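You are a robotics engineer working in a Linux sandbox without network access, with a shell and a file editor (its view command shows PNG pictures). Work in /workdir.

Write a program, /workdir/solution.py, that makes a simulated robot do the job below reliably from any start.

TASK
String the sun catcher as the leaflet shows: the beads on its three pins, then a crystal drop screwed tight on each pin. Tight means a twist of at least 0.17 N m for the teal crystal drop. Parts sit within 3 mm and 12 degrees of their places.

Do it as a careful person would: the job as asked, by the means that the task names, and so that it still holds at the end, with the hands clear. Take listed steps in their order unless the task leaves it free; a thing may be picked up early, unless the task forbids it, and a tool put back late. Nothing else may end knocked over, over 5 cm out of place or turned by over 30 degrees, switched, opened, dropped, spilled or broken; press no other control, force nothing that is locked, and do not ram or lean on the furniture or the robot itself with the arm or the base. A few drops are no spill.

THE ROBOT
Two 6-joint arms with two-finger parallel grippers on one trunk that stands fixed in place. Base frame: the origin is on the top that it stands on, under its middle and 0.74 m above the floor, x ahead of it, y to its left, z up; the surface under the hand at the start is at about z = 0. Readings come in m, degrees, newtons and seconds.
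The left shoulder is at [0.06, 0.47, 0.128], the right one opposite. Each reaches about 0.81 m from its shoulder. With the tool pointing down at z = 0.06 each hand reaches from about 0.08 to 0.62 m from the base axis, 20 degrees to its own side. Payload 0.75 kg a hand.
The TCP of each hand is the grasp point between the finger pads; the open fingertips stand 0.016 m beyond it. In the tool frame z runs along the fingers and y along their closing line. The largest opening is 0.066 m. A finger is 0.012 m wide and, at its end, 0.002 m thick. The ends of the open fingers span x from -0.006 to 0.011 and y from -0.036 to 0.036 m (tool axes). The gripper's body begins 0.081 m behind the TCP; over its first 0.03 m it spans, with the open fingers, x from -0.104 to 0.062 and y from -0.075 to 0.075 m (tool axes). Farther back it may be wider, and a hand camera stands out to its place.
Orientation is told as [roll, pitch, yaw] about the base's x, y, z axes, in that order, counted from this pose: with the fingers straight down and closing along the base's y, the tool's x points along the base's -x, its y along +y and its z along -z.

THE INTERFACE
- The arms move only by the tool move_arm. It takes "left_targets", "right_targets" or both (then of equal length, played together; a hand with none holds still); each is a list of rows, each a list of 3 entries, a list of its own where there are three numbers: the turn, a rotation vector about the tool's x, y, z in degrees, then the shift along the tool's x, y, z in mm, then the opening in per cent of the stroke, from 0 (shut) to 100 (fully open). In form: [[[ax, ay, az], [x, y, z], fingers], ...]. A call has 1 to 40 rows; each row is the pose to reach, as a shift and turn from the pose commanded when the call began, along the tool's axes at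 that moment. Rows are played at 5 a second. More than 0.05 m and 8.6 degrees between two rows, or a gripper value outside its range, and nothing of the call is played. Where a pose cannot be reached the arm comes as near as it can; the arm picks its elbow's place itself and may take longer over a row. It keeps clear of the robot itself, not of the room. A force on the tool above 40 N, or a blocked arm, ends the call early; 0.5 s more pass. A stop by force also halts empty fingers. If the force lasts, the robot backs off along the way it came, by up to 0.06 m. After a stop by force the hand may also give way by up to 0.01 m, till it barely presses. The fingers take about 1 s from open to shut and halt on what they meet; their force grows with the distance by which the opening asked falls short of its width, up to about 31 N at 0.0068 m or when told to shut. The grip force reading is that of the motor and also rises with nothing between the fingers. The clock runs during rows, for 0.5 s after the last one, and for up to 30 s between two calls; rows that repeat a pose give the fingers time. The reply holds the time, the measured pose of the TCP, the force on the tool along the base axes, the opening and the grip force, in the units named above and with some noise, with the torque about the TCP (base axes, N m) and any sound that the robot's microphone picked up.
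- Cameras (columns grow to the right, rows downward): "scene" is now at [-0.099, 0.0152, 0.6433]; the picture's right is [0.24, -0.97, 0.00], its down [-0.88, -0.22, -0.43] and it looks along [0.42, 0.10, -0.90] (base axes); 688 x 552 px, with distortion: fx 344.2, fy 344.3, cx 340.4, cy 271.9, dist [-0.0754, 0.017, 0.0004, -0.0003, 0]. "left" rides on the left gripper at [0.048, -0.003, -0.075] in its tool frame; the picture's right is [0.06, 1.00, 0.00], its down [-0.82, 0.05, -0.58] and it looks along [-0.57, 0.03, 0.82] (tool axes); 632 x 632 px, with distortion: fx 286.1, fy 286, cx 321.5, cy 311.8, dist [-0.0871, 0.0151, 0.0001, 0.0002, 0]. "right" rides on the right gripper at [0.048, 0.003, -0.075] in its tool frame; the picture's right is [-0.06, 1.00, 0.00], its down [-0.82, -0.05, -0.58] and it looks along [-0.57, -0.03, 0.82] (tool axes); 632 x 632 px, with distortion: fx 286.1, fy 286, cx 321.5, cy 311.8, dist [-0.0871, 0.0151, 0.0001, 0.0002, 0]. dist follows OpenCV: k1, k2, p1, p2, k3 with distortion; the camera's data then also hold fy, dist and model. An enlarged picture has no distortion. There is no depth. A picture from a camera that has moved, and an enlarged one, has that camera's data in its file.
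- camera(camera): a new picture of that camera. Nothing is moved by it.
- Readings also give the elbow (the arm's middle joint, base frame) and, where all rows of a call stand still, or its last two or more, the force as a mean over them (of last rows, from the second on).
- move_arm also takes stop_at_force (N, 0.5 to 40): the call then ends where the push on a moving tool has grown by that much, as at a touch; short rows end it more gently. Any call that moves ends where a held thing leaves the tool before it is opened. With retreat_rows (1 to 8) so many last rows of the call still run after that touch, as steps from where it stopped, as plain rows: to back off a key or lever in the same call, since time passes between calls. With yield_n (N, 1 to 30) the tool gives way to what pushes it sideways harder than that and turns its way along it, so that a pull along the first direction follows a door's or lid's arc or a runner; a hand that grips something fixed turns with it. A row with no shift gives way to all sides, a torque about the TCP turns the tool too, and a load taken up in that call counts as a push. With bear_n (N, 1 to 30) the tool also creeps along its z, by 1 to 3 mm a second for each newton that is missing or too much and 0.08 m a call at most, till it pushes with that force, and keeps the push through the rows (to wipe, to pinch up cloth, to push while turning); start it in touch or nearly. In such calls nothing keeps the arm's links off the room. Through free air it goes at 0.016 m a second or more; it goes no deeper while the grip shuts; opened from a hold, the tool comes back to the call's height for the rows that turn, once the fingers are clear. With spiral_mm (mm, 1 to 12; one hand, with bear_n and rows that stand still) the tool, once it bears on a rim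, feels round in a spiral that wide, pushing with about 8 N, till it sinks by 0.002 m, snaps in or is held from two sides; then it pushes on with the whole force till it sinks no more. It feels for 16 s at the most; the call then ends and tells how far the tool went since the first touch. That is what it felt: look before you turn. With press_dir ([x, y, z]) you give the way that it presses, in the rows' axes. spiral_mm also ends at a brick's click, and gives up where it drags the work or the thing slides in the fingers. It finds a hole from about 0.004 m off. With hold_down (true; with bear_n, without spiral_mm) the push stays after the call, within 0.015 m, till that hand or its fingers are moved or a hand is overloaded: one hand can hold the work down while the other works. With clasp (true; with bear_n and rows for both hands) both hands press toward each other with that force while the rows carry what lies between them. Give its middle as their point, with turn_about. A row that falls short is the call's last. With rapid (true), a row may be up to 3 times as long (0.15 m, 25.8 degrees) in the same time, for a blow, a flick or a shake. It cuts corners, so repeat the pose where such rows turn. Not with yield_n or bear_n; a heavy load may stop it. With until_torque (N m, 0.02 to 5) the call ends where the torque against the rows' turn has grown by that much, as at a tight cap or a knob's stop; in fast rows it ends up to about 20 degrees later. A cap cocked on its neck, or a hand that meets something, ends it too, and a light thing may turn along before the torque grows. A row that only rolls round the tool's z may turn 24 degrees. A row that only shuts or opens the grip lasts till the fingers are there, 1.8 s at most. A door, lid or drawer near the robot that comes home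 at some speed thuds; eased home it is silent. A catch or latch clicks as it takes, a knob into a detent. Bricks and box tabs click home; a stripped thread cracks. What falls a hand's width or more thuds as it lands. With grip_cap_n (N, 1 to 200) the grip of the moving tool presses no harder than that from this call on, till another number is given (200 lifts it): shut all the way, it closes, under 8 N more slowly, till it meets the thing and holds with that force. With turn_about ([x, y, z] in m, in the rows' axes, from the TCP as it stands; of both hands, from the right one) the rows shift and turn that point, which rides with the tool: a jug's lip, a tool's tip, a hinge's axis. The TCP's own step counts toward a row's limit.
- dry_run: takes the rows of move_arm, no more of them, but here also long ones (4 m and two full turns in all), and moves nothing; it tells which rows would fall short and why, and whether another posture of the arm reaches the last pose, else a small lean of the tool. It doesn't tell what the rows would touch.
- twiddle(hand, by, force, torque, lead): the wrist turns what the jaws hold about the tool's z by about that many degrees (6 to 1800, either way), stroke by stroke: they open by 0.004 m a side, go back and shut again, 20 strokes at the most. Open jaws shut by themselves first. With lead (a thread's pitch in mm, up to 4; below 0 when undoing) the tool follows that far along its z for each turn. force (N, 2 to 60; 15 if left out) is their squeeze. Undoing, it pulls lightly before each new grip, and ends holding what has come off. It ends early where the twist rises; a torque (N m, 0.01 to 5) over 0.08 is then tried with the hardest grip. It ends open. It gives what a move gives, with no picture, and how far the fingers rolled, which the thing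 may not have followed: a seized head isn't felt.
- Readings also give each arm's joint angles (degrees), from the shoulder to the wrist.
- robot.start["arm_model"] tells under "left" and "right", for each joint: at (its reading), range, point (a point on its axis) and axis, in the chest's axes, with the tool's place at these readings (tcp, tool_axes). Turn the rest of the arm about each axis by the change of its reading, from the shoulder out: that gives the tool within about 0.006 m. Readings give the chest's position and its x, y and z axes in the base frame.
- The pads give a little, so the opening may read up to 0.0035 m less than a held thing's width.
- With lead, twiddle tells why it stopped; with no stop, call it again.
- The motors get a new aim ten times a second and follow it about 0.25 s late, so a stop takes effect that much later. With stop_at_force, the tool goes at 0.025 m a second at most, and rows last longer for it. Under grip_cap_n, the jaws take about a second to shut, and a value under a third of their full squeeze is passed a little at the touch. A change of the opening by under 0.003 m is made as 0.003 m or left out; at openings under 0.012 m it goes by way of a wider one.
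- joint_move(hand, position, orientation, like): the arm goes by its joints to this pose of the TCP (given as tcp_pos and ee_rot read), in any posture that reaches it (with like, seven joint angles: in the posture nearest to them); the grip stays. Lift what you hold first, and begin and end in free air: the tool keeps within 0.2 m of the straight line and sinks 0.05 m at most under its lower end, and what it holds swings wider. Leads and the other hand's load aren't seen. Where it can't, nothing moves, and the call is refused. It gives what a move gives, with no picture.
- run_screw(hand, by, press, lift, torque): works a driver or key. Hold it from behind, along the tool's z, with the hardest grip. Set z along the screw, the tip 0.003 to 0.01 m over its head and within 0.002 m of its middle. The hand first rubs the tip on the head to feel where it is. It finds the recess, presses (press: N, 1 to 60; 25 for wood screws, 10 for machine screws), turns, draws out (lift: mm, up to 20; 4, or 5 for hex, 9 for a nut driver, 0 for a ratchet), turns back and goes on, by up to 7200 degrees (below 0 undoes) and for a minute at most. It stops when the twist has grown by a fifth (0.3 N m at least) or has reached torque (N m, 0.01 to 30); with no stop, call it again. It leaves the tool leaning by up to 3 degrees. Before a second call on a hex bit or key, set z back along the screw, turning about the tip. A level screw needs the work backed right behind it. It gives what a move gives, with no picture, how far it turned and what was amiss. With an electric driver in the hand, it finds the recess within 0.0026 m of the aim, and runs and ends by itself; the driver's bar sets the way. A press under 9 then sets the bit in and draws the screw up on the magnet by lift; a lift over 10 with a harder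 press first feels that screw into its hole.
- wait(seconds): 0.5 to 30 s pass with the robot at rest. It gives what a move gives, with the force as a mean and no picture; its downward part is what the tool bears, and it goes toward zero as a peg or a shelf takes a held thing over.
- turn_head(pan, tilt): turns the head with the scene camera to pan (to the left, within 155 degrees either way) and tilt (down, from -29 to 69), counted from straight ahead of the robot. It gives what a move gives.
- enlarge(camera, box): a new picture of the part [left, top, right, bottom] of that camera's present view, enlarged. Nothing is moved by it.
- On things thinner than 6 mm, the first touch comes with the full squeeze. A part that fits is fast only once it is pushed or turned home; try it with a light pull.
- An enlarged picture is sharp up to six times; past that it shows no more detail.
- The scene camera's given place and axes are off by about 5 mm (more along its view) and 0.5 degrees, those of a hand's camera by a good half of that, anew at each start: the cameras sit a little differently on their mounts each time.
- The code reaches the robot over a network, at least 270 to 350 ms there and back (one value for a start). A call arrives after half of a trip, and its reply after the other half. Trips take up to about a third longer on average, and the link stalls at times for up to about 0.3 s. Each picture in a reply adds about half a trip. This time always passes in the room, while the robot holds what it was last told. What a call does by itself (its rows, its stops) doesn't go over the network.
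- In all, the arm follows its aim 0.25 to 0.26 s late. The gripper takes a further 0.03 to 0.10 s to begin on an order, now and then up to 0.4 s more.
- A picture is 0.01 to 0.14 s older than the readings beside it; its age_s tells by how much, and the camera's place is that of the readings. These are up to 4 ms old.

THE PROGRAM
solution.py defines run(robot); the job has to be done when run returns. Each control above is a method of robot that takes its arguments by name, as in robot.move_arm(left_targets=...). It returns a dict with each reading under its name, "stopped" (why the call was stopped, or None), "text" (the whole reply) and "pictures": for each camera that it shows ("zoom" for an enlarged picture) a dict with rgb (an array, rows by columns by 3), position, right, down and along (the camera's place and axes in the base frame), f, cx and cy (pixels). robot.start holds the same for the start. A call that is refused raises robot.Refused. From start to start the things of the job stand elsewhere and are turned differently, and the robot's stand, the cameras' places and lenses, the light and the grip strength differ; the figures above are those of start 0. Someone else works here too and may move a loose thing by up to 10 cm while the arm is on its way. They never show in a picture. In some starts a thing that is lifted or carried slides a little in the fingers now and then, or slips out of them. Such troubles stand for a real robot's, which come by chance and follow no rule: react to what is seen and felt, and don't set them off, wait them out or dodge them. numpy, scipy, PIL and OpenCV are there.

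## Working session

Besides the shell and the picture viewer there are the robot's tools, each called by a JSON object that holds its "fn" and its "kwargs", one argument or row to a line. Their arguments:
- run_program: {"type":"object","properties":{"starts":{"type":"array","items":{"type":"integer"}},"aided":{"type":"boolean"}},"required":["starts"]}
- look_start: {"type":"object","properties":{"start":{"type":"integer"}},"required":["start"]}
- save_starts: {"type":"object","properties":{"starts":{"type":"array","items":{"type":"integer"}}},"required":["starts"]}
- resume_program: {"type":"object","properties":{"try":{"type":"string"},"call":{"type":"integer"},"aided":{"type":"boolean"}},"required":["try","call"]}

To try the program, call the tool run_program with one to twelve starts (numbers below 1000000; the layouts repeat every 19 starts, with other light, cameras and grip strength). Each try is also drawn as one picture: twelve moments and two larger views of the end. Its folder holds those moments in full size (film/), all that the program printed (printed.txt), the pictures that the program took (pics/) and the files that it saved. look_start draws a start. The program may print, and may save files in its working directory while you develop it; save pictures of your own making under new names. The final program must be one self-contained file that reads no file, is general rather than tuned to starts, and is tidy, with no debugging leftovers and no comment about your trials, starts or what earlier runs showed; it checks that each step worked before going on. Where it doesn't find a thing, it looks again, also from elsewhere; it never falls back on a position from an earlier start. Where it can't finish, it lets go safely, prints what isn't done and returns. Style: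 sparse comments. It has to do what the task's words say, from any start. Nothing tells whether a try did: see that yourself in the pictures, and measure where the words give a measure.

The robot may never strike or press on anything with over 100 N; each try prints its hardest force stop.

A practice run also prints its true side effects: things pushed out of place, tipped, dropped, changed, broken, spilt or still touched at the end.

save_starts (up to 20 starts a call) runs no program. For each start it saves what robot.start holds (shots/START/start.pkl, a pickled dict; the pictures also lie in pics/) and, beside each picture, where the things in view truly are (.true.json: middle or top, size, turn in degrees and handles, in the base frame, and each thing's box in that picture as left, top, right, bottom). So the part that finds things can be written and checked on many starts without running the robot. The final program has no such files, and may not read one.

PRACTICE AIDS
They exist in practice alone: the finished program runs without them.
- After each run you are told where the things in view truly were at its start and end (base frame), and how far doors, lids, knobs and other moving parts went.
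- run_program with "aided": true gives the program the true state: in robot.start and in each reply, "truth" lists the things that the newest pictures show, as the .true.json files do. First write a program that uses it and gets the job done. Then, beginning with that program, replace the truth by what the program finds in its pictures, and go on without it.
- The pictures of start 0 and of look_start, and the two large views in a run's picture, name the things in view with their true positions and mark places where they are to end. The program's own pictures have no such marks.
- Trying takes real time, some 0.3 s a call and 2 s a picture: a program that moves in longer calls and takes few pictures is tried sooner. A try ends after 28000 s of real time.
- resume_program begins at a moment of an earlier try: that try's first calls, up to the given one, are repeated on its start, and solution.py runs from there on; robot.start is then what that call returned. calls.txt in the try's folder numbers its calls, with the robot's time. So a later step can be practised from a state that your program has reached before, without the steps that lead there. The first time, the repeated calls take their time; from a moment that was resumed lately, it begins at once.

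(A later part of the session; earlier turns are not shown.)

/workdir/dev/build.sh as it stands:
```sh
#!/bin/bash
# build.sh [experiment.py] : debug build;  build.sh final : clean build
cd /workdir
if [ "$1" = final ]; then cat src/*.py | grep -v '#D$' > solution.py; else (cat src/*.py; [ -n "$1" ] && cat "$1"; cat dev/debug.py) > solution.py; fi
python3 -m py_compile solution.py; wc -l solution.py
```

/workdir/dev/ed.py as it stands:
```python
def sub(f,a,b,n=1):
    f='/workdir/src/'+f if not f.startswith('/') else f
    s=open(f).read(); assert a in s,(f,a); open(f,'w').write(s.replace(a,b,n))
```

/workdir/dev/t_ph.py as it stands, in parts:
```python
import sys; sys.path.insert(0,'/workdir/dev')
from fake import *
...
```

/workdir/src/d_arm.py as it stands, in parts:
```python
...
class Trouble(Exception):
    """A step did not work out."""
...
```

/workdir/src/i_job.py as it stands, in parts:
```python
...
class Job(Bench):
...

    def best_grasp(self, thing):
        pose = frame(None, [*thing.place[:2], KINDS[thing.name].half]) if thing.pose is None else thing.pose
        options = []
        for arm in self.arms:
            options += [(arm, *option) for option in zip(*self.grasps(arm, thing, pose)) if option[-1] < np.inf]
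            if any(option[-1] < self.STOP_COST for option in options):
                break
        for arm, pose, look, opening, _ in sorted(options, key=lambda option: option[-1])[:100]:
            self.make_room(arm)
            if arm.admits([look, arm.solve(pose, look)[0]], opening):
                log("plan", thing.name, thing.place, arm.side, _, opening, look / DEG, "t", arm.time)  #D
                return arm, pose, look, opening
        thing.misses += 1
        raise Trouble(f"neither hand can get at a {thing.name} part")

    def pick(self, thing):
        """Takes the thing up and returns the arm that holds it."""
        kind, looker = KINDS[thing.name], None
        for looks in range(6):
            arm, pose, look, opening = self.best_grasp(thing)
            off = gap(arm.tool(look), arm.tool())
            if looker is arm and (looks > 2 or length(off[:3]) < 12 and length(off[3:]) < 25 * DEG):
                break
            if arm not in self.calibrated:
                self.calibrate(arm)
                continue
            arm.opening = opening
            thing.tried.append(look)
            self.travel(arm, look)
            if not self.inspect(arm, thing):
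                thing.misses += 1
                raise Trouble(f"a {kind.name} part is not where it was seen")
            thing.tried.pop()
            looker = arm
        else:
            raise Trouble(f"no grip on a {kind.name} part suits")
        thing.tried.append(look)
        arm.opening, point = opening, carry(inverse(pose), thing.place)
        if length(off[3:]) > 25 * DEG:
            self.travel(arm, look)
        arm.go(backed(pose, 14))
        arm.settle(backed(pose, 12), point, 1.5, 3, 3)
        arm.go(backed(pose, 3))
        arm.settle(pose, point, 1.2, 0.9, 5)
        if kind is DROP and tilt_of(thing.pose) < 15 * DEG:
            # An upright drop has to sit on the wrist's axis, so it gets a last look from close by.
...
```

```bash
cd /workdir; cat src/d_arm.py src/f_room.py
```

```text
# ---------------------------------------------------------------- the arms

class Trouble(Exception):
    """A step did not work out."""


class Bump(Trouble):
    """The arm met something."""


class Arm:
    """One arm with its camera. Joint angles are the motors' readings; tool() is the true pose."""

    STROKE = 66.0
    DOUBT = np.r_[np.array([1, 1, 1, 4, 4, 5]) * DEG, np.full(4, 0.7 * DEG), np.full(3, 3.0), np.full(3, 0.4 * DEG)]
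    CHOICES = np.array([[(n >> j) & 1 for j in range(6)] for n in range(1, 64)], bool)

    def __init__(self, robot, side):
        self.robot, self.side = robot, side
        self.sign = 1 if side == "left" else -1
        model, chest = robot.start["arm_model"][side], 1000 * np.array(robot.start["chest position"])
        real = np.ptp(model["range"], axis=1) > 0
        self.home = np.array(model["at"])[real] * DEG
        self.limits = (np.array(model["range"])[real] + [4, -4]) * DEG
        self.limits[2, 0] = 27 * DEG
        self.axes = unit(np.array(model["axis"])[real])
        self.pivots = 1000 * np.array(model["point"])[real] + chest
        self.shoulder = self.pivots[1]
        self.screws = np.zeros((6, 4, 4))
        self.screws[:, :3, :3] = np.cross(np.eye(3), self.axes[:, None])
        self.screws[:, :3, 3] = np.cross(self.pivots, self.axes)
        self.tcp = frame(squared(np.array(model["tool_axes"]).T), 1000 * np.array(model["tcp"]) + chest)
        self.lens = View(robot.start["pictures"][side])
        self.told_mount = frame((inverse(self.tcp) @ self.lens.told)[:3, :3], [47.55, -2.85 * self.sign, -75.17])
        self.picture_offset = gap(self.lens.told, self.tcp @ self.told_mount)[:3]
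        # Joint offsets, joint give under load, and the camera's seat.
        self.errors = np.zeros(16)
        # For each joint: how far its command rests from it, and the half width of its friction band.
        self.drag = np.array([[0, 0.35], [0, 0.5], [0, 0.5], [0, 0.3], [0, 0.22], [0, 0.42]]) * DEG
        self.drag_doubt = np.tile(np.diag([0.6, 0.15]) ** 2, (6, 1, 1)) * DEG ** 2
        self.joints, self.aim, self.opening = self.home, self.home, self.STROKE
        # What the hand holds, its pose, and which way was up when it lay, in the tool's frame.
        self.kind, self.held, self.rested = None, None, -UP
        self.note(robot.start)

    def chain(self, joints):
        """The tool's pose, its rates by joint, and the joints' places, for exact joint angles."""
        joints = np.asarray(joints)
        pose = np.broadcast_to(np.eye(4), joints.shape[:-1] + (4, 4))
        axes, pivots = [], []
        for j, screw in enumerate(self.screws):
            axes.append(pose[..., :3, :3] @ self.axes[j])
            pivots.append(carry(pose, self.pivots[j]))
            a = (joints[..., j] - self.home[j])[..., None, None]
            pose = pose @ (np.eye(4) + np.sin(a) * screw + (1 - np.cos(a)) * screw @ screw)
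        pose, axes, pivots = pose @ self.tcp, np.stack(axes, -2), np.stack(pivots, -2)
        rates = np.concatenate([np.cross(axes, pose[..., None, :3, 3] - pivots), axes], -1)
        return pose, np.swapaxes(rates, -1, -2), pivots

    def links(self, joints, errors=None):
        errors = self.errors if errors is None else errors
        true = joints + errors[:6]
        true[..., 1:5] += errors[6:10] * self.chain(joints)[1][..., 2, 1:5] / 400
        return self.chain(true)

    def tool(self, joints=None):
        return self.links(self.joints if joints is None else joints)[0]

    def mount(self, errors=None):
        return nudged(self.told_mount, (self.errors if errors is None else errors)[10:])

    def camera(self, joints, errors=None):
        return self.links(joints, errors)[0] @ self.mount(errors)

    def converge(self, poses, joints, model):
        for _ in range(30):
            reached, rates, _ = model(joints)
            scale = np.array([1, 1, 1, 200, 200, 200])
            miss, rates = gap(poses, reached) * scale, rates * scale[:, None]
            if np.abs(miss).max() < 1e-3:
                break
            across = np.swapaxes(rates, -1, -2)
            step = np.linalg.solve(across @ rates + 4 * np.eye(6), across @ miss[..., None])[..., 0]
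            joints = joints + step / np.maximum(1, np.abs(step).max(-1, keepdims=True) / 0.5)
        return joints, length(miss) < 0.1

    def solve(self, poses, seed=None):
        """Joint angles that truly give these poses, and whether they are in reach."""
        if seed is None:
            wrist = carry(poses, [0, 0, -200]) - self.shoulder
            seed = np.broadcast_to([0, 0, 1.4, 0, 1.4, 0], wrist.shape[:-1] + (6,)).copy()
            seed[..., 0] = np.arctan2(wrist[..., 1], wrist[..., 0]) * self.axes[0, 2]
            plain, rates, _ = self.chain(seed)
            seed[..., 5] = (gap(poses, plain)[..., 3:] * rates[..., 3:, 5]).sum(-1)
        joints, found = self.converge(poses, seed, self.links)
        joints = (joints + np.pi) % (2 * np.pi) - np.pi
        inside = ((joints > self.limits[:, 0]) & (joints < self.limits[:, 1])).all(-1)
        return joints, found & inside & (joints[..., 4] > 12 * DEG)

    def note(self, reply):
        rotation = Rotation.from_euler("xyz", reply[self.side + "_ee_rot"], degrees=True).as_matrix()
        pose = frame(rotation @ DOWNWARD, 1000 * np.array(reply[self.side + "_tcp_pos"]))
        seed = np.delete(reply[self.side + "_joint angles"], 2) * DEG
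        self.joints = self.converge(pose, seed, self.chain)[0]
        self.width = 1000 * reply[self.side + "_width"]
        self.force = np.array(reply[self.side + "_ft_force"])  #D
        self.twist = reply[self.side + "_moment"][2]
        self.time, self.text = reply["time_s"], reply["text"]  #D

    def look(self, centre=None, radius=None):
        """A picture of the hand's camera, enlarged round a ball in its frame if one is given."""
        view = take_picture(self.robot, self.side, self.lens, centre, radius)
        pose = shifted(view.told, -self.picture_offset) @ inverse(self.told_mount)
        self.joints = view.joints = self.converge(pose, self.joints, self.chain)[0]
        return view

    def rows(self, aims, opening):
        steps = gap(self.chain(aims)[0], self.chain(aims[:1])[0])
        steps = steps.reshape(-1, 2, 3) @ self.chain(aims[0])[0][:3, :3]
        for before, spin in zip(steps[:, 1], steps[1:, 1]):
            if length(spin - before) > np.pi:
                spin -= 2 * np.pi * unit(spin)
        return [[(spin / DEG).tolist(), shift.tolist(), 100 * opening / self.STROKE] for shift, spin in steps[1:]]

    def reaches(self, path, opening, skipped=0):
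        """Whether the robot itself allows these postures in turn, the first few skipped."""
        some = path[np.unique(np.linspace(0, len(path) - 1, 36).round().astype(int))] + self.drag[:, 0]
        rows = self.rows(np.vstack([self.aim, some]), opening)
        try:
            text = self.robot.dry_run(**{self.side + "_targets": rows})["text"]
        except self.robot.Refused:
            return True
        if "fall short" not in text:
            return True
        log("dry", text[:130])  #D
        listed = re.findall(r"\d+", text.split("fall short")[1].split("(")[0])
        return bool(listed) and len(listed) < 6 and int(listed[-1]) <= skipped

    def admits(self, postures, opening):
        """Whether the robot allows these postures, also with the elbow folded a little more."""
        lead = np.linspace(self.joints, postures[0], 4)[1:-1]
        return self.reaches(np.vstack([lead, postures, np.add(postures, np.eye(6)[2] * DEG)]), opening, len(lead))

    def send(self, rows, aim, **options):
        reply = self.robot.move_arm(**{self.side + "_targets": rows}, **options)
        self.aim = aim
        self.note(reply)
        if reply["stopped"] or "short" in reply["text"] or "out of reach" in reply["text"]:
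            self.aim = self.joints + self.drag[:, 0]
            self.drag_doubt[:, 0, 0] += (0.5 * DEG) ** 2
            why = reply["stopped"] or "out of reach"
            raise (Bump if "force" in why else Trouble)(f"the {self.side} arm was stopped: {why}")

    def command(self, aims, retreat=True):
        """Aims the motors at these joint angles in turn; after a bump it goes a little way back."""
        aims = np.vstack([self.aim, aims])
        poses = self.chain(aims)[0]
        steps = gap(poses[1:], poses[:-1])
        parts = np.maximum(length(steps[:, :3]) / 45, length(steps[:, 3:]) / (8.2 * DEG)).astype(int) + 1
        aims = np.vstack([aims[0]] + [np.linspace(a, b, n + 1)[1:] for a, b, n in zip(aims, aims[1:], parts)])
        for first in range(0, len(aims) - 1, 40):
            some = aims[first:first + 41]
            try:
                self.send(self.rows(some, self.opening), some[-1])
            except Bump:
                if retreat:
                    reached = first + length(some - self.aim).argmin()
                    self.command(aims[:max(reached, 1)][:-4:-1], False)
                raise

    def roll(self, by, **options):
        """Turns the wrist alone, clockwise as seen from behind, and returns the torque that it then bears."""
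        count = int(abs(by) / (23 * DEG)) + 1
        # A short turn is read at once, before the pads creep; a long one first comes to rest.
        turns = by / DEG * np.minimum(np.arange(1, count + (3 if count > 1 else 1)) / count, 1)
        rows = [[[0, 0, spin], [0, 0, 0], 100 * self.opening / self.STROKE] for spin in turns.tolist()]
        self.send(rows, self.aim - by * np.eye(6)[5], **options)
        return self.twist

    def play(self, path, free=True):
        """Goes through these joint angles, each led by its friction. In free air it learns that friction."""
        path, before = np.atleast_2d(path), self.joints
        steps = np.diff(np.vstack([before, path]), axis=0)
        way = np.clip(steps / (0.03 * DEG), -1, 1)
        aims = path + self.drag[:, 0] + way * self.drag[:, 1]
        self.command(np.vstack([aims, aims[-1], path[-1] + self.drag[:, 0]]))
        far = length((path[-1] - before) * [0.5, 1, 1, 0.5, 0.5, 0.1])
        self.drag_doubt += np.diag([0.012 * far + 0.03 * DEG, 0.003 * far + 0.005 * DEG]) ** 2
        if free:
            effect = np.stack([np.ones(6), way[-1]], 1)
            noise = 0.08 * DEG + 0.04 * np.minimum(np.abs(steps[-1]), 3 * DEG)
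            shared = (self.drag_doubt @ effect[..., None])[..., 0]
            gain = shared / ((shared * effect).sum(1) + noise ** 2)[:, None]
            self.drag += gain * np.clip(path[-1] - self.joints, -1.5 * DEG, 1.5 * DEG)[:, None]
            self.drag[:, 1] = np.clip(self.drag[:, 1], 0.05 * DEG, 1.5 * DEG)
            self.drag_doubt -= gain[..., None] * shared[:, None]

    def line(self, start, goal, stride, sweep=7 * DEG):
        """Joint angles along a straight way between two postures; None if it leaves the reach."""
        ends = self.tool(np.array([start, goal]))[:, :3, 3]
        turning = np.abs(goal - start).max()
        count = int(max(length(ends[1] - ends[0]) / stride, turning / sweep)) + 1
        share = np.linspace(0, 1, count + 1)[1:, None]
        seeds = start + share * (goal - start)
        path, found = self.solve(frame(self.tool(seeds)[:, :3, :3], ends[0] + share * (ends[1] - ends[0])), seeds)
        return path if found.all() else None

    def go(self, pose, stride=15, free=True):
        goal, found = self.solve(pose, self.joints)
        path = self.line(self.joints, goal, stride) if found else None
        if path is None:
            raise Trouble(f"a pose is out of the {self.side} arm's reach")
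        self.play(path, free)

    def settle(self, pose, point, sideways, height, tries=7):
        """Brings a point of the tool to where pose puts it, by the joints that add the least scatter."""
        weights = 1 / np.array([sideways, sideways, height, 2.5 * DEG, 2.5 * DEG, 5 * DEG])
        spot = frame(None, point)
        for _ in range(tries):
            tool, rates, _ = self.links(self.joints)
            miss = gap(pose @ spot, tool @ spot) * weights
            if length(miss[:2]) < 1 and abs(miss[2]) < 1 and length(miss[3:]) < 1:
                return
            rates[:3] += np.cross(rates[3:].T, tool[:3, :3] @ point).T
            rates = rates * weights[:, None] * self.CHOICES[:, None]
            steps = np.linalg.pinv(rates) @ miss
            left = miss - (rates @ steps[..., None])[..., 0]
            cost = (left ** 2).sum(1) + (rates ** 2).sum((1, 2)) * (0.1 * DEG) ** 2 + 0.01 * self.CHOICES.sum(1)
            self.play(self.joints + steps[cost.argmin()])

    def lift(self, height):
        self.go(shifted(self.tool(), height * UP))

    def dip(self, depth):
        """Sinks by the shoulder alone, so that friction holds the other joints still."""
        lever = self.links(self.joints)[1][2, 1]
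        self.play(self.joints - np.outer(np.linspace(0, depth / lever, 5)[1:], np.eye(6)[1]), free=False)

    def holds(self):
        return self.kind is not None and self.width > self.kind.width - 7

    def load(self):
        return None if self.kind is None else np.r_[self.held[:3, 3], self.kind.bulk]

    def grip(self, opening):
        self.opening = float(np.clip(opening, 0, self.STROKE))
        self.command([self.aim] * 2)


def take_picture(robot, camera, lens, centre=None, radius=None):
    if centre is None:
        return View(robot.camera(camera=camera)["pictures"][camera])
    corners = lens.project(centre + radius * unit(block([-1, -1, -1], [1, 1, 1]) * [1, 1, 0.3]))
    size = np.clip(1.35 * np.ptp(corners, axis=0).max() / lens.size[1], 1 / 6, 1) * lens.size
    low = np.clip(corners.mean(0) - size / 2, 0, lens.size - size)
    box = [int(n) for n in np.r_[low, low + size]]
    return View(robot.enlarge(camera=camera, box=box)["pictures"]["zoom"])


# ---------------------------------------------------------------- keeping clear

def balls_along(start, end, radius, spacing):
    points = np.linspace(start, end, int(length(np.subtract(end, start)) / spacing) + 2)
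    return np.c_[points, np.full(len(points), radius)]


class Thing:
    """Something loose on the table. Its pose is known once a hand has had a close look."""

    def __init__(self, name, place, pose=None):
        self.name, self.place, self.pose = name, place, pose
        self.radius = 22 if name == DROP.name else 13
        self.misses, self.tried = 0, []


class Room:
    """The stand, the loose things and all else that the hands keep clear of."""

    SHEET_RISE, KIT_REACH = (140, 265), 408

    def __init__(self):
        self.stand, self.feet, self.jars, self.things = None, [], [], []
        self.strung = [[], [], []]

    def recognise(self, spots):
        """The things for these spots: those known at such a place already, else new ones."""
        things = []
        for name, place in spots:
            if -20 < place[0] < 590 and -480 < place[1] < 630:
                known = [thing for thing in self.things if thing.name == name and length(thing.place - place) < 16]
                if known and known[0].pose is None:
                    known[0].place = place
                things.append(known[0] if known else Thing(name, place))
        return things

    def add(self, spots):
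        self.things += [thing for thing in self.recognise(spots) if thing not in self.things]

    def taken(self, name, place):
        """Whether a thing of another colour lies there, so that a spot is only its glint or shade."""
        return any(thing.name != name and length(thing.place - place) < thing.radius + 4 for thing in self.things)

    def is_near(self, thing):
        """Whether a thing belongs to this kit for sure: farther off lie another kit's stones in like colours."""
        return thing.name == DROP.name or length(thing.place - self.stand[:3, 3]) < self.KIT_REACH

    def loose(self, kind, near=True):
        return [thing for thing in self.things
                if thing.name == kind.name and thing.misses < 4 and self.is_near(thing) == near]

    def seat(self, pin, string):
        """Where the last part of a string sits on a pin, in the stand's frame."""
        return frame(None, [*TIPS[pin, :2], BAR_TOP + sum(2 * kind.half for kind in string) - string[-1].half])

    def top(self, pin):
        return self.stand @ self.seat(pin, self.strung[pin])

    def seated(self):
        return [(kind, self.seat(pin, string[:n + 1])) for pin, string in enumerate(self.strung)
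                for n, kind in enumerate(string)]

    def sheet(self, foot, margin=0):
        along = unit(foot[1] - foot[0])
        ends = foot + np.outer([-margin, margin], along)
        return np.vstack([ends, ends + self.SHEET_RISE[0] * np.cross(along, UP) + self.SHEET_RISE[1] * UP])

    def screens(self):
        """Bodies whose colours are not to be taken for loose things."""
        bodies = [np.vstack([self.sheet(foot, 8) + [x, 0, 0] for x in (-4, 20)]) for foot in self.feet]
        bodies += [lathe([(58, 0), (30, 170)], 12), block([-200, -32, 100], [10, 32, 170]),
                   np.vstack([ring(32, 170, 8), ring(32, 480, 8) - [170, 0, 0]])]
        bodies += [lathe([(104, 0), (104, 20), (65, 150)], 12) + [60, y, 0] for y in (-470, 470)]
        fixtures = [block([-37, -82, 0], [37, 82, 13]), block([-18, -73, 0], [18, 73, 45])]
        fixtures += [carry(seat, kind.points * 1.3) for kind, seat in self.seated()]
        return [Solid(points) for points in bodies + [carry(self.stand, points) for points in fixtures]]

    def balls(self, spared=None, pin=None):
        """Obstacles as rows of x, y, z and radius, without a thing or a pin that is to be touched."""
        balls = [balls_along([0, 0, 40], [0, 0, 90], 38, 15), balls_along([0, 0, 100], [-170, 0, 480], 32, 20),
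                 np.c_[lathe([(40, 0), (40, 15), (40, 30), (36, 46)], 16), np.full(64, 15)]]
        for y in (-470, 470):
            balls += [balls_along([60, y, 30], [60, y, 130], 72, 25),
                      np.c_[ring(88, 6, 36) + [60, y, 0], np.full(36, 16)]]
        for foot in self.feet:
            a, b, c, d = self.sheet(foot)
            balls += [balls_along(a + t * (c - a), b + t * (d - b), 13, 26) for t in np.linspace(0, 1, 12)]
        balls += [balls_along(jar, jar + 62 * UP, 40, 20) for jar in self.jars]
        if self.stand is not None:
            own = [balls_along([x, -74, 6], [x, 74, 6], 8, 10) for x in (-29, 29)]
            own += [balls_along([-29, y, 6], [29, y, 6], 8, 10) for y in (-74, 74)]
            own += [balls_along([x, -61, 31], [x, 61, 31], 12, 12) for x in (-8, 8)]
            own += [balls_along(tip * [1, 1, 0], tip, 4, 5) for n, tip in enumerate(TIPS) if n != pin]
            own += [[[*seat[:3, 3], kind.bulk + 1]] for kind, seat in self.seated()
                    if pin is None or seat[1, 3] != TIPS[pin, 1]]
            own = np.vstack(own)
            balls.append(np.c_[carry(self.stand, own[:, :3]), own[:, 3]])
        # Round a thing that is hard to get at, the margins shrink and its neighbours may be brushed.
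        misses = spared.misses if spared else 0
        balls += [[[*thing.place, 0.82 ** misses * thing.radius]] for thing in self.things if thing is not spared]
        return np.vstack(balls) - [0, 0, 0, 1.2 * misses]


def clearance(arm, joints, opening, balls, load=None):
    """For each posture, the gap that hand, forearm and load (a ball in the tool's frame) keep."""
    tool, _, pivots = arm.links(joints)
    near = length(balls[:, :3] - tool[:, None, :3, 3]).min(0) < 480
    balls = balls[near]
    local = carry(inverse(tool), balls[:, :3]).astype(np.float32)
    beside = local.copy()
    beside[..., 1] = np.abs(local[..., 1]) - opening / 2
    gaps = (beside @ FINGER_PLANES[:, :3].T + FINGER_PLANES[:, 3]).max(-1)
    for low, high in HAND_BOXES.astype(np.float32):
        gaps = np.minimum(gaps, length(np.maximum(np.maximum(low - local, local - high), 0)))
    forearm, offsets = (pivots[:, 4] - pivots[:, 2])[:, None], balls[:, :3] - pivots[:, None, 2]
    share = np.clip((offsets * forearm).sum(-1) / (forearm ** 2).sum(-1), 0, 1)
    gaps = np.minimum(gaps, length(offsets - share[..., None] * forearm) - 40)
    if load is not None:
        gaps = np.minimum(gaps, length(local - load[:3]) - load[3])
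    corners = np.vstack([block(low, high) for low, high in HAND_BOXES])
    return np.minimum((gaps - balls[:, 3]).min(1), carry(tool, corners)[..., 2].min(1) - 5)


def routes(arm, ends, room_at):
    """Yields lists of postures to pass between two ends, the simplest first."""

    def lifted(start, height):
        pose = arm.tool(start)
        inward = unit((arm.shoulder - pose[:3, 3]) * [1, 1, 0])
        tries = shifted(backed(pose, max(height - pose[2, 3], 0)), np.outer([0, 25, 50, 80, 120], inward))
        joints, found = arm.solve(tries, np.tile(start, (5, 1)))
        return joints[found][:1]

    def eased(start):
        joints, found = arm.solve(shifted(backed(arm.tool(start), 35), ring(40, 0, 12)), np.tile(start, (12, 1)))
        return joints[(found * (room_at(joints) + room_at((joints + start) / 2))).argmax()] if found.any() else start

    def hub(place):
        joints, found = arm.solve(frame(pointing_down(np.arange(12) * 30 * DEG), np.multiply(place, [1, arm.sign, 1])))
        return joints[found][np.argsort(np.abs(joints[found, 5] - ends[:, 5].mean()))[:1]]

    for sidestep in (False, True):
        first, last = map(eased, ends) if sidestep else ends
        yield [first, last]
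        for z in (110, 160, 215, 250):
            yield [first, lifted(first, z), lifted(last, z), last]
        for z, (x, y) in product((130, 220), ((170, 230), (170, 90), (260, 300))):
            yield [first, lifted(first, z), hub([x, y, z]), lifted(last, z), last]


def find_ways(arm, goal, balls):
    """Yields runs of joint angles that lead to the goal clear of everything, the simplest first."""
    room_at = partial(clearance, arm, opening=max(arm.opening, arm.width), balls=balls, load=arm.load())
    ends = np.array([arm.joints, goal])
    poses, at_ends, narrow = arm.tool(ends), room_at(ends), []
    for route in routes(arm, ends, room_at):
        stops = np.vstack([ends[0], *route, ends[1]])
        pairs = [(a, b) for a, b in zip(stops, stops[1:]) if np.abs(a - b).max() > 1e-4] or [ends]
        legs = [arm.line(a, b, 15, 3.5 * DEG) for a, b in pairs]
        if any(leg is None for leg in legs):
            continue
        path = np.vstack(legs)
        tools = arm.tool(path)
        away = length(tools[:, None, :3, 3] - poses[:, :3, 3])
        wanted = np.minimum(12, (at_ends - 2 + 0.2 * away).min(1))
        spare = (room_at(path) - wanted).min()
        spare = min(spare, (tools[:, 2, 3] - np.minimum(60, poses[:, 2, 3].min() - 2)).min())
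        rows = np.vstack([leg[::-2][::-1] for leg in legs])
        if spare >= 0:
            yield rows
        elif spare > -6:
            narrow.append((spare, rows))
    yield from (rows for _, rows in sorted(narrow, key=lambda way: -way[0]))
```

```bash
cd /workdir; cp -r src dev/src_026; python3 - <<'E'
import sys; sys.path.insert(0,'/workdir/dev')
from ed import sub
sub('i_job.py','''    def best_grasp(self, thing):
''','''    def best_grasp(self, thing, arms):
''')
sub('i_job.py','''        options = []
        for arm in self.arms:
''','''        options = []
        for arm in arms:
''')
sub('i_job.py','''raise Trouble(f"neither hand can get at a {thing.name} part")''','''raise Trouble(f"there is no way to get at a {thing.name} part")''')
sub('i_job.py','''            arm, pose, look, opening = self.best_grasp(thing)
''','''            # The hands see a part a little differently, so one that was left to the right hand stays with it.
            arm, pose, look, opening = self.best_grasp(thing, [looker] if looker is self.right else self.arms)
''')
sub('i_job.py','''        else:
            raise Trouble(f"no grip on a {kind.name} part suits")
''','''        else:
            thing.misses += 1
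            raise Trouble(f"no grip on a {kind.name} part suits")
''')
E
diff -r dev/src_026 src; dev/build.sh; ls runs/027_start1900/film
```

```text
diff -r dev/src_026/i_job.py src/i_job.py
87c87
<     def best_grasp(self, thing):
---
>     def best_grasp(self, thing, arms):
90c90
<         for arm in self.arms:
---
>         for arm in arms:
100c100
<         raise Trouble(f"neither hand can get at a {thing.name} part")
---
>         raise Trouble(f"there is no way to get at a {thing.name} part")
106c106,107
<             arm, pose, look, opening = self.best_grasp(thing)
---
>             # The hands see a part a little differently, so one that was left to the right hand stays with it.
>             arm, pose, look, opening = self.best_grasp(thing, [looker] if looker is self.right else self.arms)
121a123
>             thing.misses += 1
1889 solution.py
00_0s.png
01_57s.png
02_106s.png
03_178s.png
04_284s.png
05_442s.png
06_611s.png
07_795s.png
08_981s.png
09_1174s.png
10_1412s.png
11_1571s.png
```

{"fn": "run_program", "kwargs": {
  "starts": [1907]
}}

```text
start 1907: the program ran to its end; ended at 1664 s after 1070 calls; force stops 0; side effects: none; picture: runs/028_start1907/film.png
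truly, at the start (base frame, m): gold spacer bead middle [0.411, 0.092, 0.005], turned 0.0 degrees; blue barrel bead middle [0.344, 0.276, 0.01], turned 114.0 degrees; white pearl bead middle [0.08, -0.209, 0.008], turned 122.0 degrees; green faceted bead middle [0.382, 0.01, 0.008], turned -32.0 degrees; gold spacer bead middle [0.093, -0.049, 0.005], turned -89.0 degrees; red round bead middle [0.174, 0.082, 0.009], turned -125.0 degrees; white pearl bead middle [0.405, -0.03, 0.008], turned -177.0 degrees; orange faceted bead middle [0.345, 0.324, 0.01], turned 105.0 degrees; white pearl bead middle [0.297, -0.237, 0.008], turned 99.0 degrees; blue barrel bead middle [0.219, 0.025, 0.01], turned -4.0 degrees; green faceted bead middle [0.269, 0.315, 0.008], turned -119.0 degrees; gold spacer bead middle [0.303, 0.198, 0.005], turned -36.0 degrees; blue barrel bead middle [0.382, 0.152, 0.01], turned -156.0 degrees; white pearl bead middle [0.135, 0.101, 0.008], turned 86.0 degrees; green faceted bead middle [0.217, 0.164, 0.008], turned -108.0 degrees; teal crystal drop middle [0.313, -0.135, 0.01], turned -23.0 degrees
truly, at the end (base frame, m): gold spacer bead middle [0.288, 0.115, 0.051], turned 118.0 degrees; blue barrel bead middle [0.288, 0.061, 0.132], turned 96.0 degrees; white pearl bead middle [0.289, 0.116, 0.083], turned -89.0 degrees; green faceted bead middle [0.286, 0.006, 0.098], turned -51.0 degrees; gold spacer bead middle [0.285, 0.006, 0.051], turned -157.0 degrees; red round bead middle [0.287, 0.061, 0.064], turned -130.0 degrees; white pearl bead middle [0.288, 0.061, 0.114], turned 177.0 degrees; orange faceted bead middle [0.287, 0.061, 0.097], turned 82.0 degrees; white pearl bead middle [0.285, 0.005, 0.083], turned 170.0 degrees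; blue barrel bead middle [0.286, 0.006, 0.066], turned 119.0 degrees; green faceted bead middle [0.29, 0.116, 0.098], turned -136.0 degrees; gold spacer bead middle [0.287, 0.06, 0.051], turned -46.0 degrees; blue barrel bead middle [0.289, 0.114, 0.066], turned -179.0 degrees; white pearl bead middle [0.287, 0.06, 0.08], turned 60.0 degrees; green faceted bead middle [0.288, 0.06, 0.149], turned -85.0 degrees; teal crystal drop middle [0.287, 0.06, 0.175], turned -106.0 degrees
```

```bash
cd /workdir; grep -n -E "Trouble|TWIST|twist|Not done|strung|plan white|^put" runs/028_start1907/printed.txt | cut -c1-200
```

```text
56:plan white [132.6 101.4   8. ] left 0.03 35.0 [ 78.7  11.9 109.1  -0.   58.3   1.8] t 167.9
58:Trouble: a white part is not where it was seen.
62:plan white [116.8  45.7   8. ] left 0.1 35.0 [82.2 20.5 95.9 -0.  62.9  5.3] t 179.6
65:plan white [111.9  42.5   6.9] left 0.37 35.0 [82.7 20.9 95.5  0.  63.  50.9] t 187.1
68:plan white [112.1  42.9   7.1] left 0.0 35.0 [82.7 20.8 95.6  0.  63.  50.8] t 191.9
107:plan white [407.5 -29.    8. ] left 1.06 35.0 [54.7 50.1 44.2  0.9 75.2 -7.3] t 269.7
110:plan white [402.4 -31.4   7.1] left 1.01 35.0 [55.2 49.8 44.9  0.8 74.8 -6.8] t 274.1
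212:plan white [  80.1 -207.6    8. ] left 7.06 35.0 [87.8 54.9 37.6  0.9 63.  -4.3] t 474.8
215:plan white [  76.5 -209.7    8.2] right 15.0 35.0 [ 86.4  -7.1 133.7  -0.   53.5  -3.7] t 9.1
222:plan white [  76.5 -209.7    8.2] right 15.06 35.0 [ 86.6  -7.3 134.2  -2.1  52.8 118.2] t 528.4
225:plan white [  80.  -207.2    6.9] right 15.01 35.0 [ 85.9  -6.5 133.9  -2.2  52.5 117.5] t 534.2
229:put white True [130.  30.  10.] 2.51 [ 82.7  34.9  72.4  -2.3  72.9 114.3]
233:plan white [130.1  28.6   6.3] left 0.04 35.0 [ 81.   23.9  90.8  -0.   64.7 -11. ] t 495.0
236:plan white [128.2  28.    7.7] left 0.01 35.0 [ 81.2  23.8  90.6  -0.   64.9 -10.8] t 572.7
317:plan white [ 298.  -236.4    8. ] right 15.03 35.0 [ 45.1   5.8 118.7  -2.2  55.5   1.7] t 567.4
320:plan white [ 296.1 -235.1    8. ] right 15.0 35.0 [ 45.5   5.6 118.7  -2.2  55.6   2.1] t 750.3
324:put white True [130.  30.  10.] 2.99 [82.8 35.2 71.9 -2.3 73.  -5.6]
328:plan white [132.   30.2   6. ] left 0.05 35.0 [ 80.7  23.6  91.3  -0.   64.4 -11.3] t 746.2
331:plan white [131.2  28.2   7.6] left 0.01 35.0 [ 80.8  23.8  90.6  -0.   64.9 -11.2] t 786.8
391:put teal True [190. 240.  10.] 1.49 [  26.1    9.6  126.3   38.4   77.8 -145.7]
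433:TWIST pin 1 0.28 idle 0.07 t 1103.2
436:The left drop took a twist of 0.28 N m.
450:put teal False [340. 270.  10.] 0.55 [ 35.2   6.4 116.6   0.2  56.5  63.1]
461:put teal True [340. 270.  10.] 1.33 [  14.    29.3   93.9   31.1   94.  -146.2]
503:TWIST pin 2 0.27 idle 0.08 t 1388.8
506:The right drop took a twist of 0.27 N m.
520:put teal True [190.  60.  10.] 3.48 [ 85.4  51.8  50.8 -25.7 114.4 -39.7]
562:TWIST pin 0 0.28 idle 0.08 t 1652.0
565:The middle drop took a twist of 0.28 N m.
569:The sun catcher is strung and its drops are tight.
```

View /workdir/runs/028_start1907/film.png

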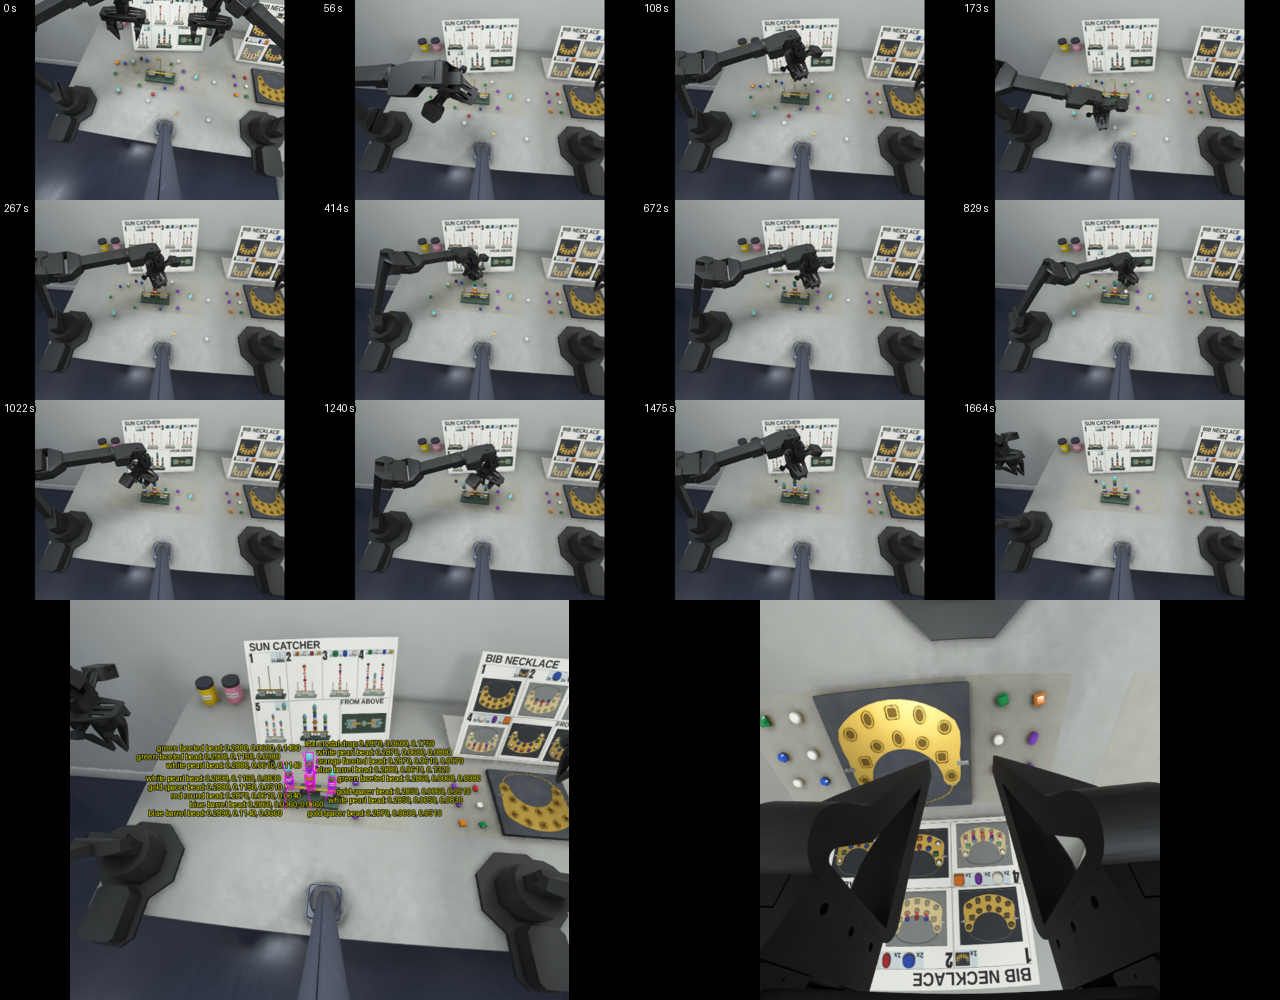

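```bash
cd /workdir; dev/build.sh final; cp solution.py dev/final_029.py; diff dev/final_026.py solution.py; awk 'length>120' solution.py | wc -l; ls runs | sed 's/.*start//' | sort -n | uniq | tr '\n' ' '
```

```text
1815 solution.py
1411c1411
<     def best_grasp(self, thing):
---
>     def best_grasp(self, thing, arms):
1414c1414
<         for arm in self.arms:
---
>         for arm in arms:
1423c1423
<         raise Trouble(f"neither hand can get at a {thing.name} part")
---
>         raise Trouble(f"there is no way to get at a {thing.name} part")
1429c1429,1430
<             arm, pose, look, opening = self.best_grasp(thing)
---
>             # The hands see a part a little differently, so one that was left to the right hand stays with it.
>             arm, pose, look, opening = self.best_grasp(thing, [looker] if looker is self.right else self.arms)
1444a1446
>             thing.misses += 1
0
1 2 3 4 5 6 7 9 10 11 12 14 16 18 19 20 21 24 27 32 34 36 41 43 44 47 49 51 54 56 63 73 75 1900 1901 1902 1904 1907 1908 1910 1912 1914 1915 
```

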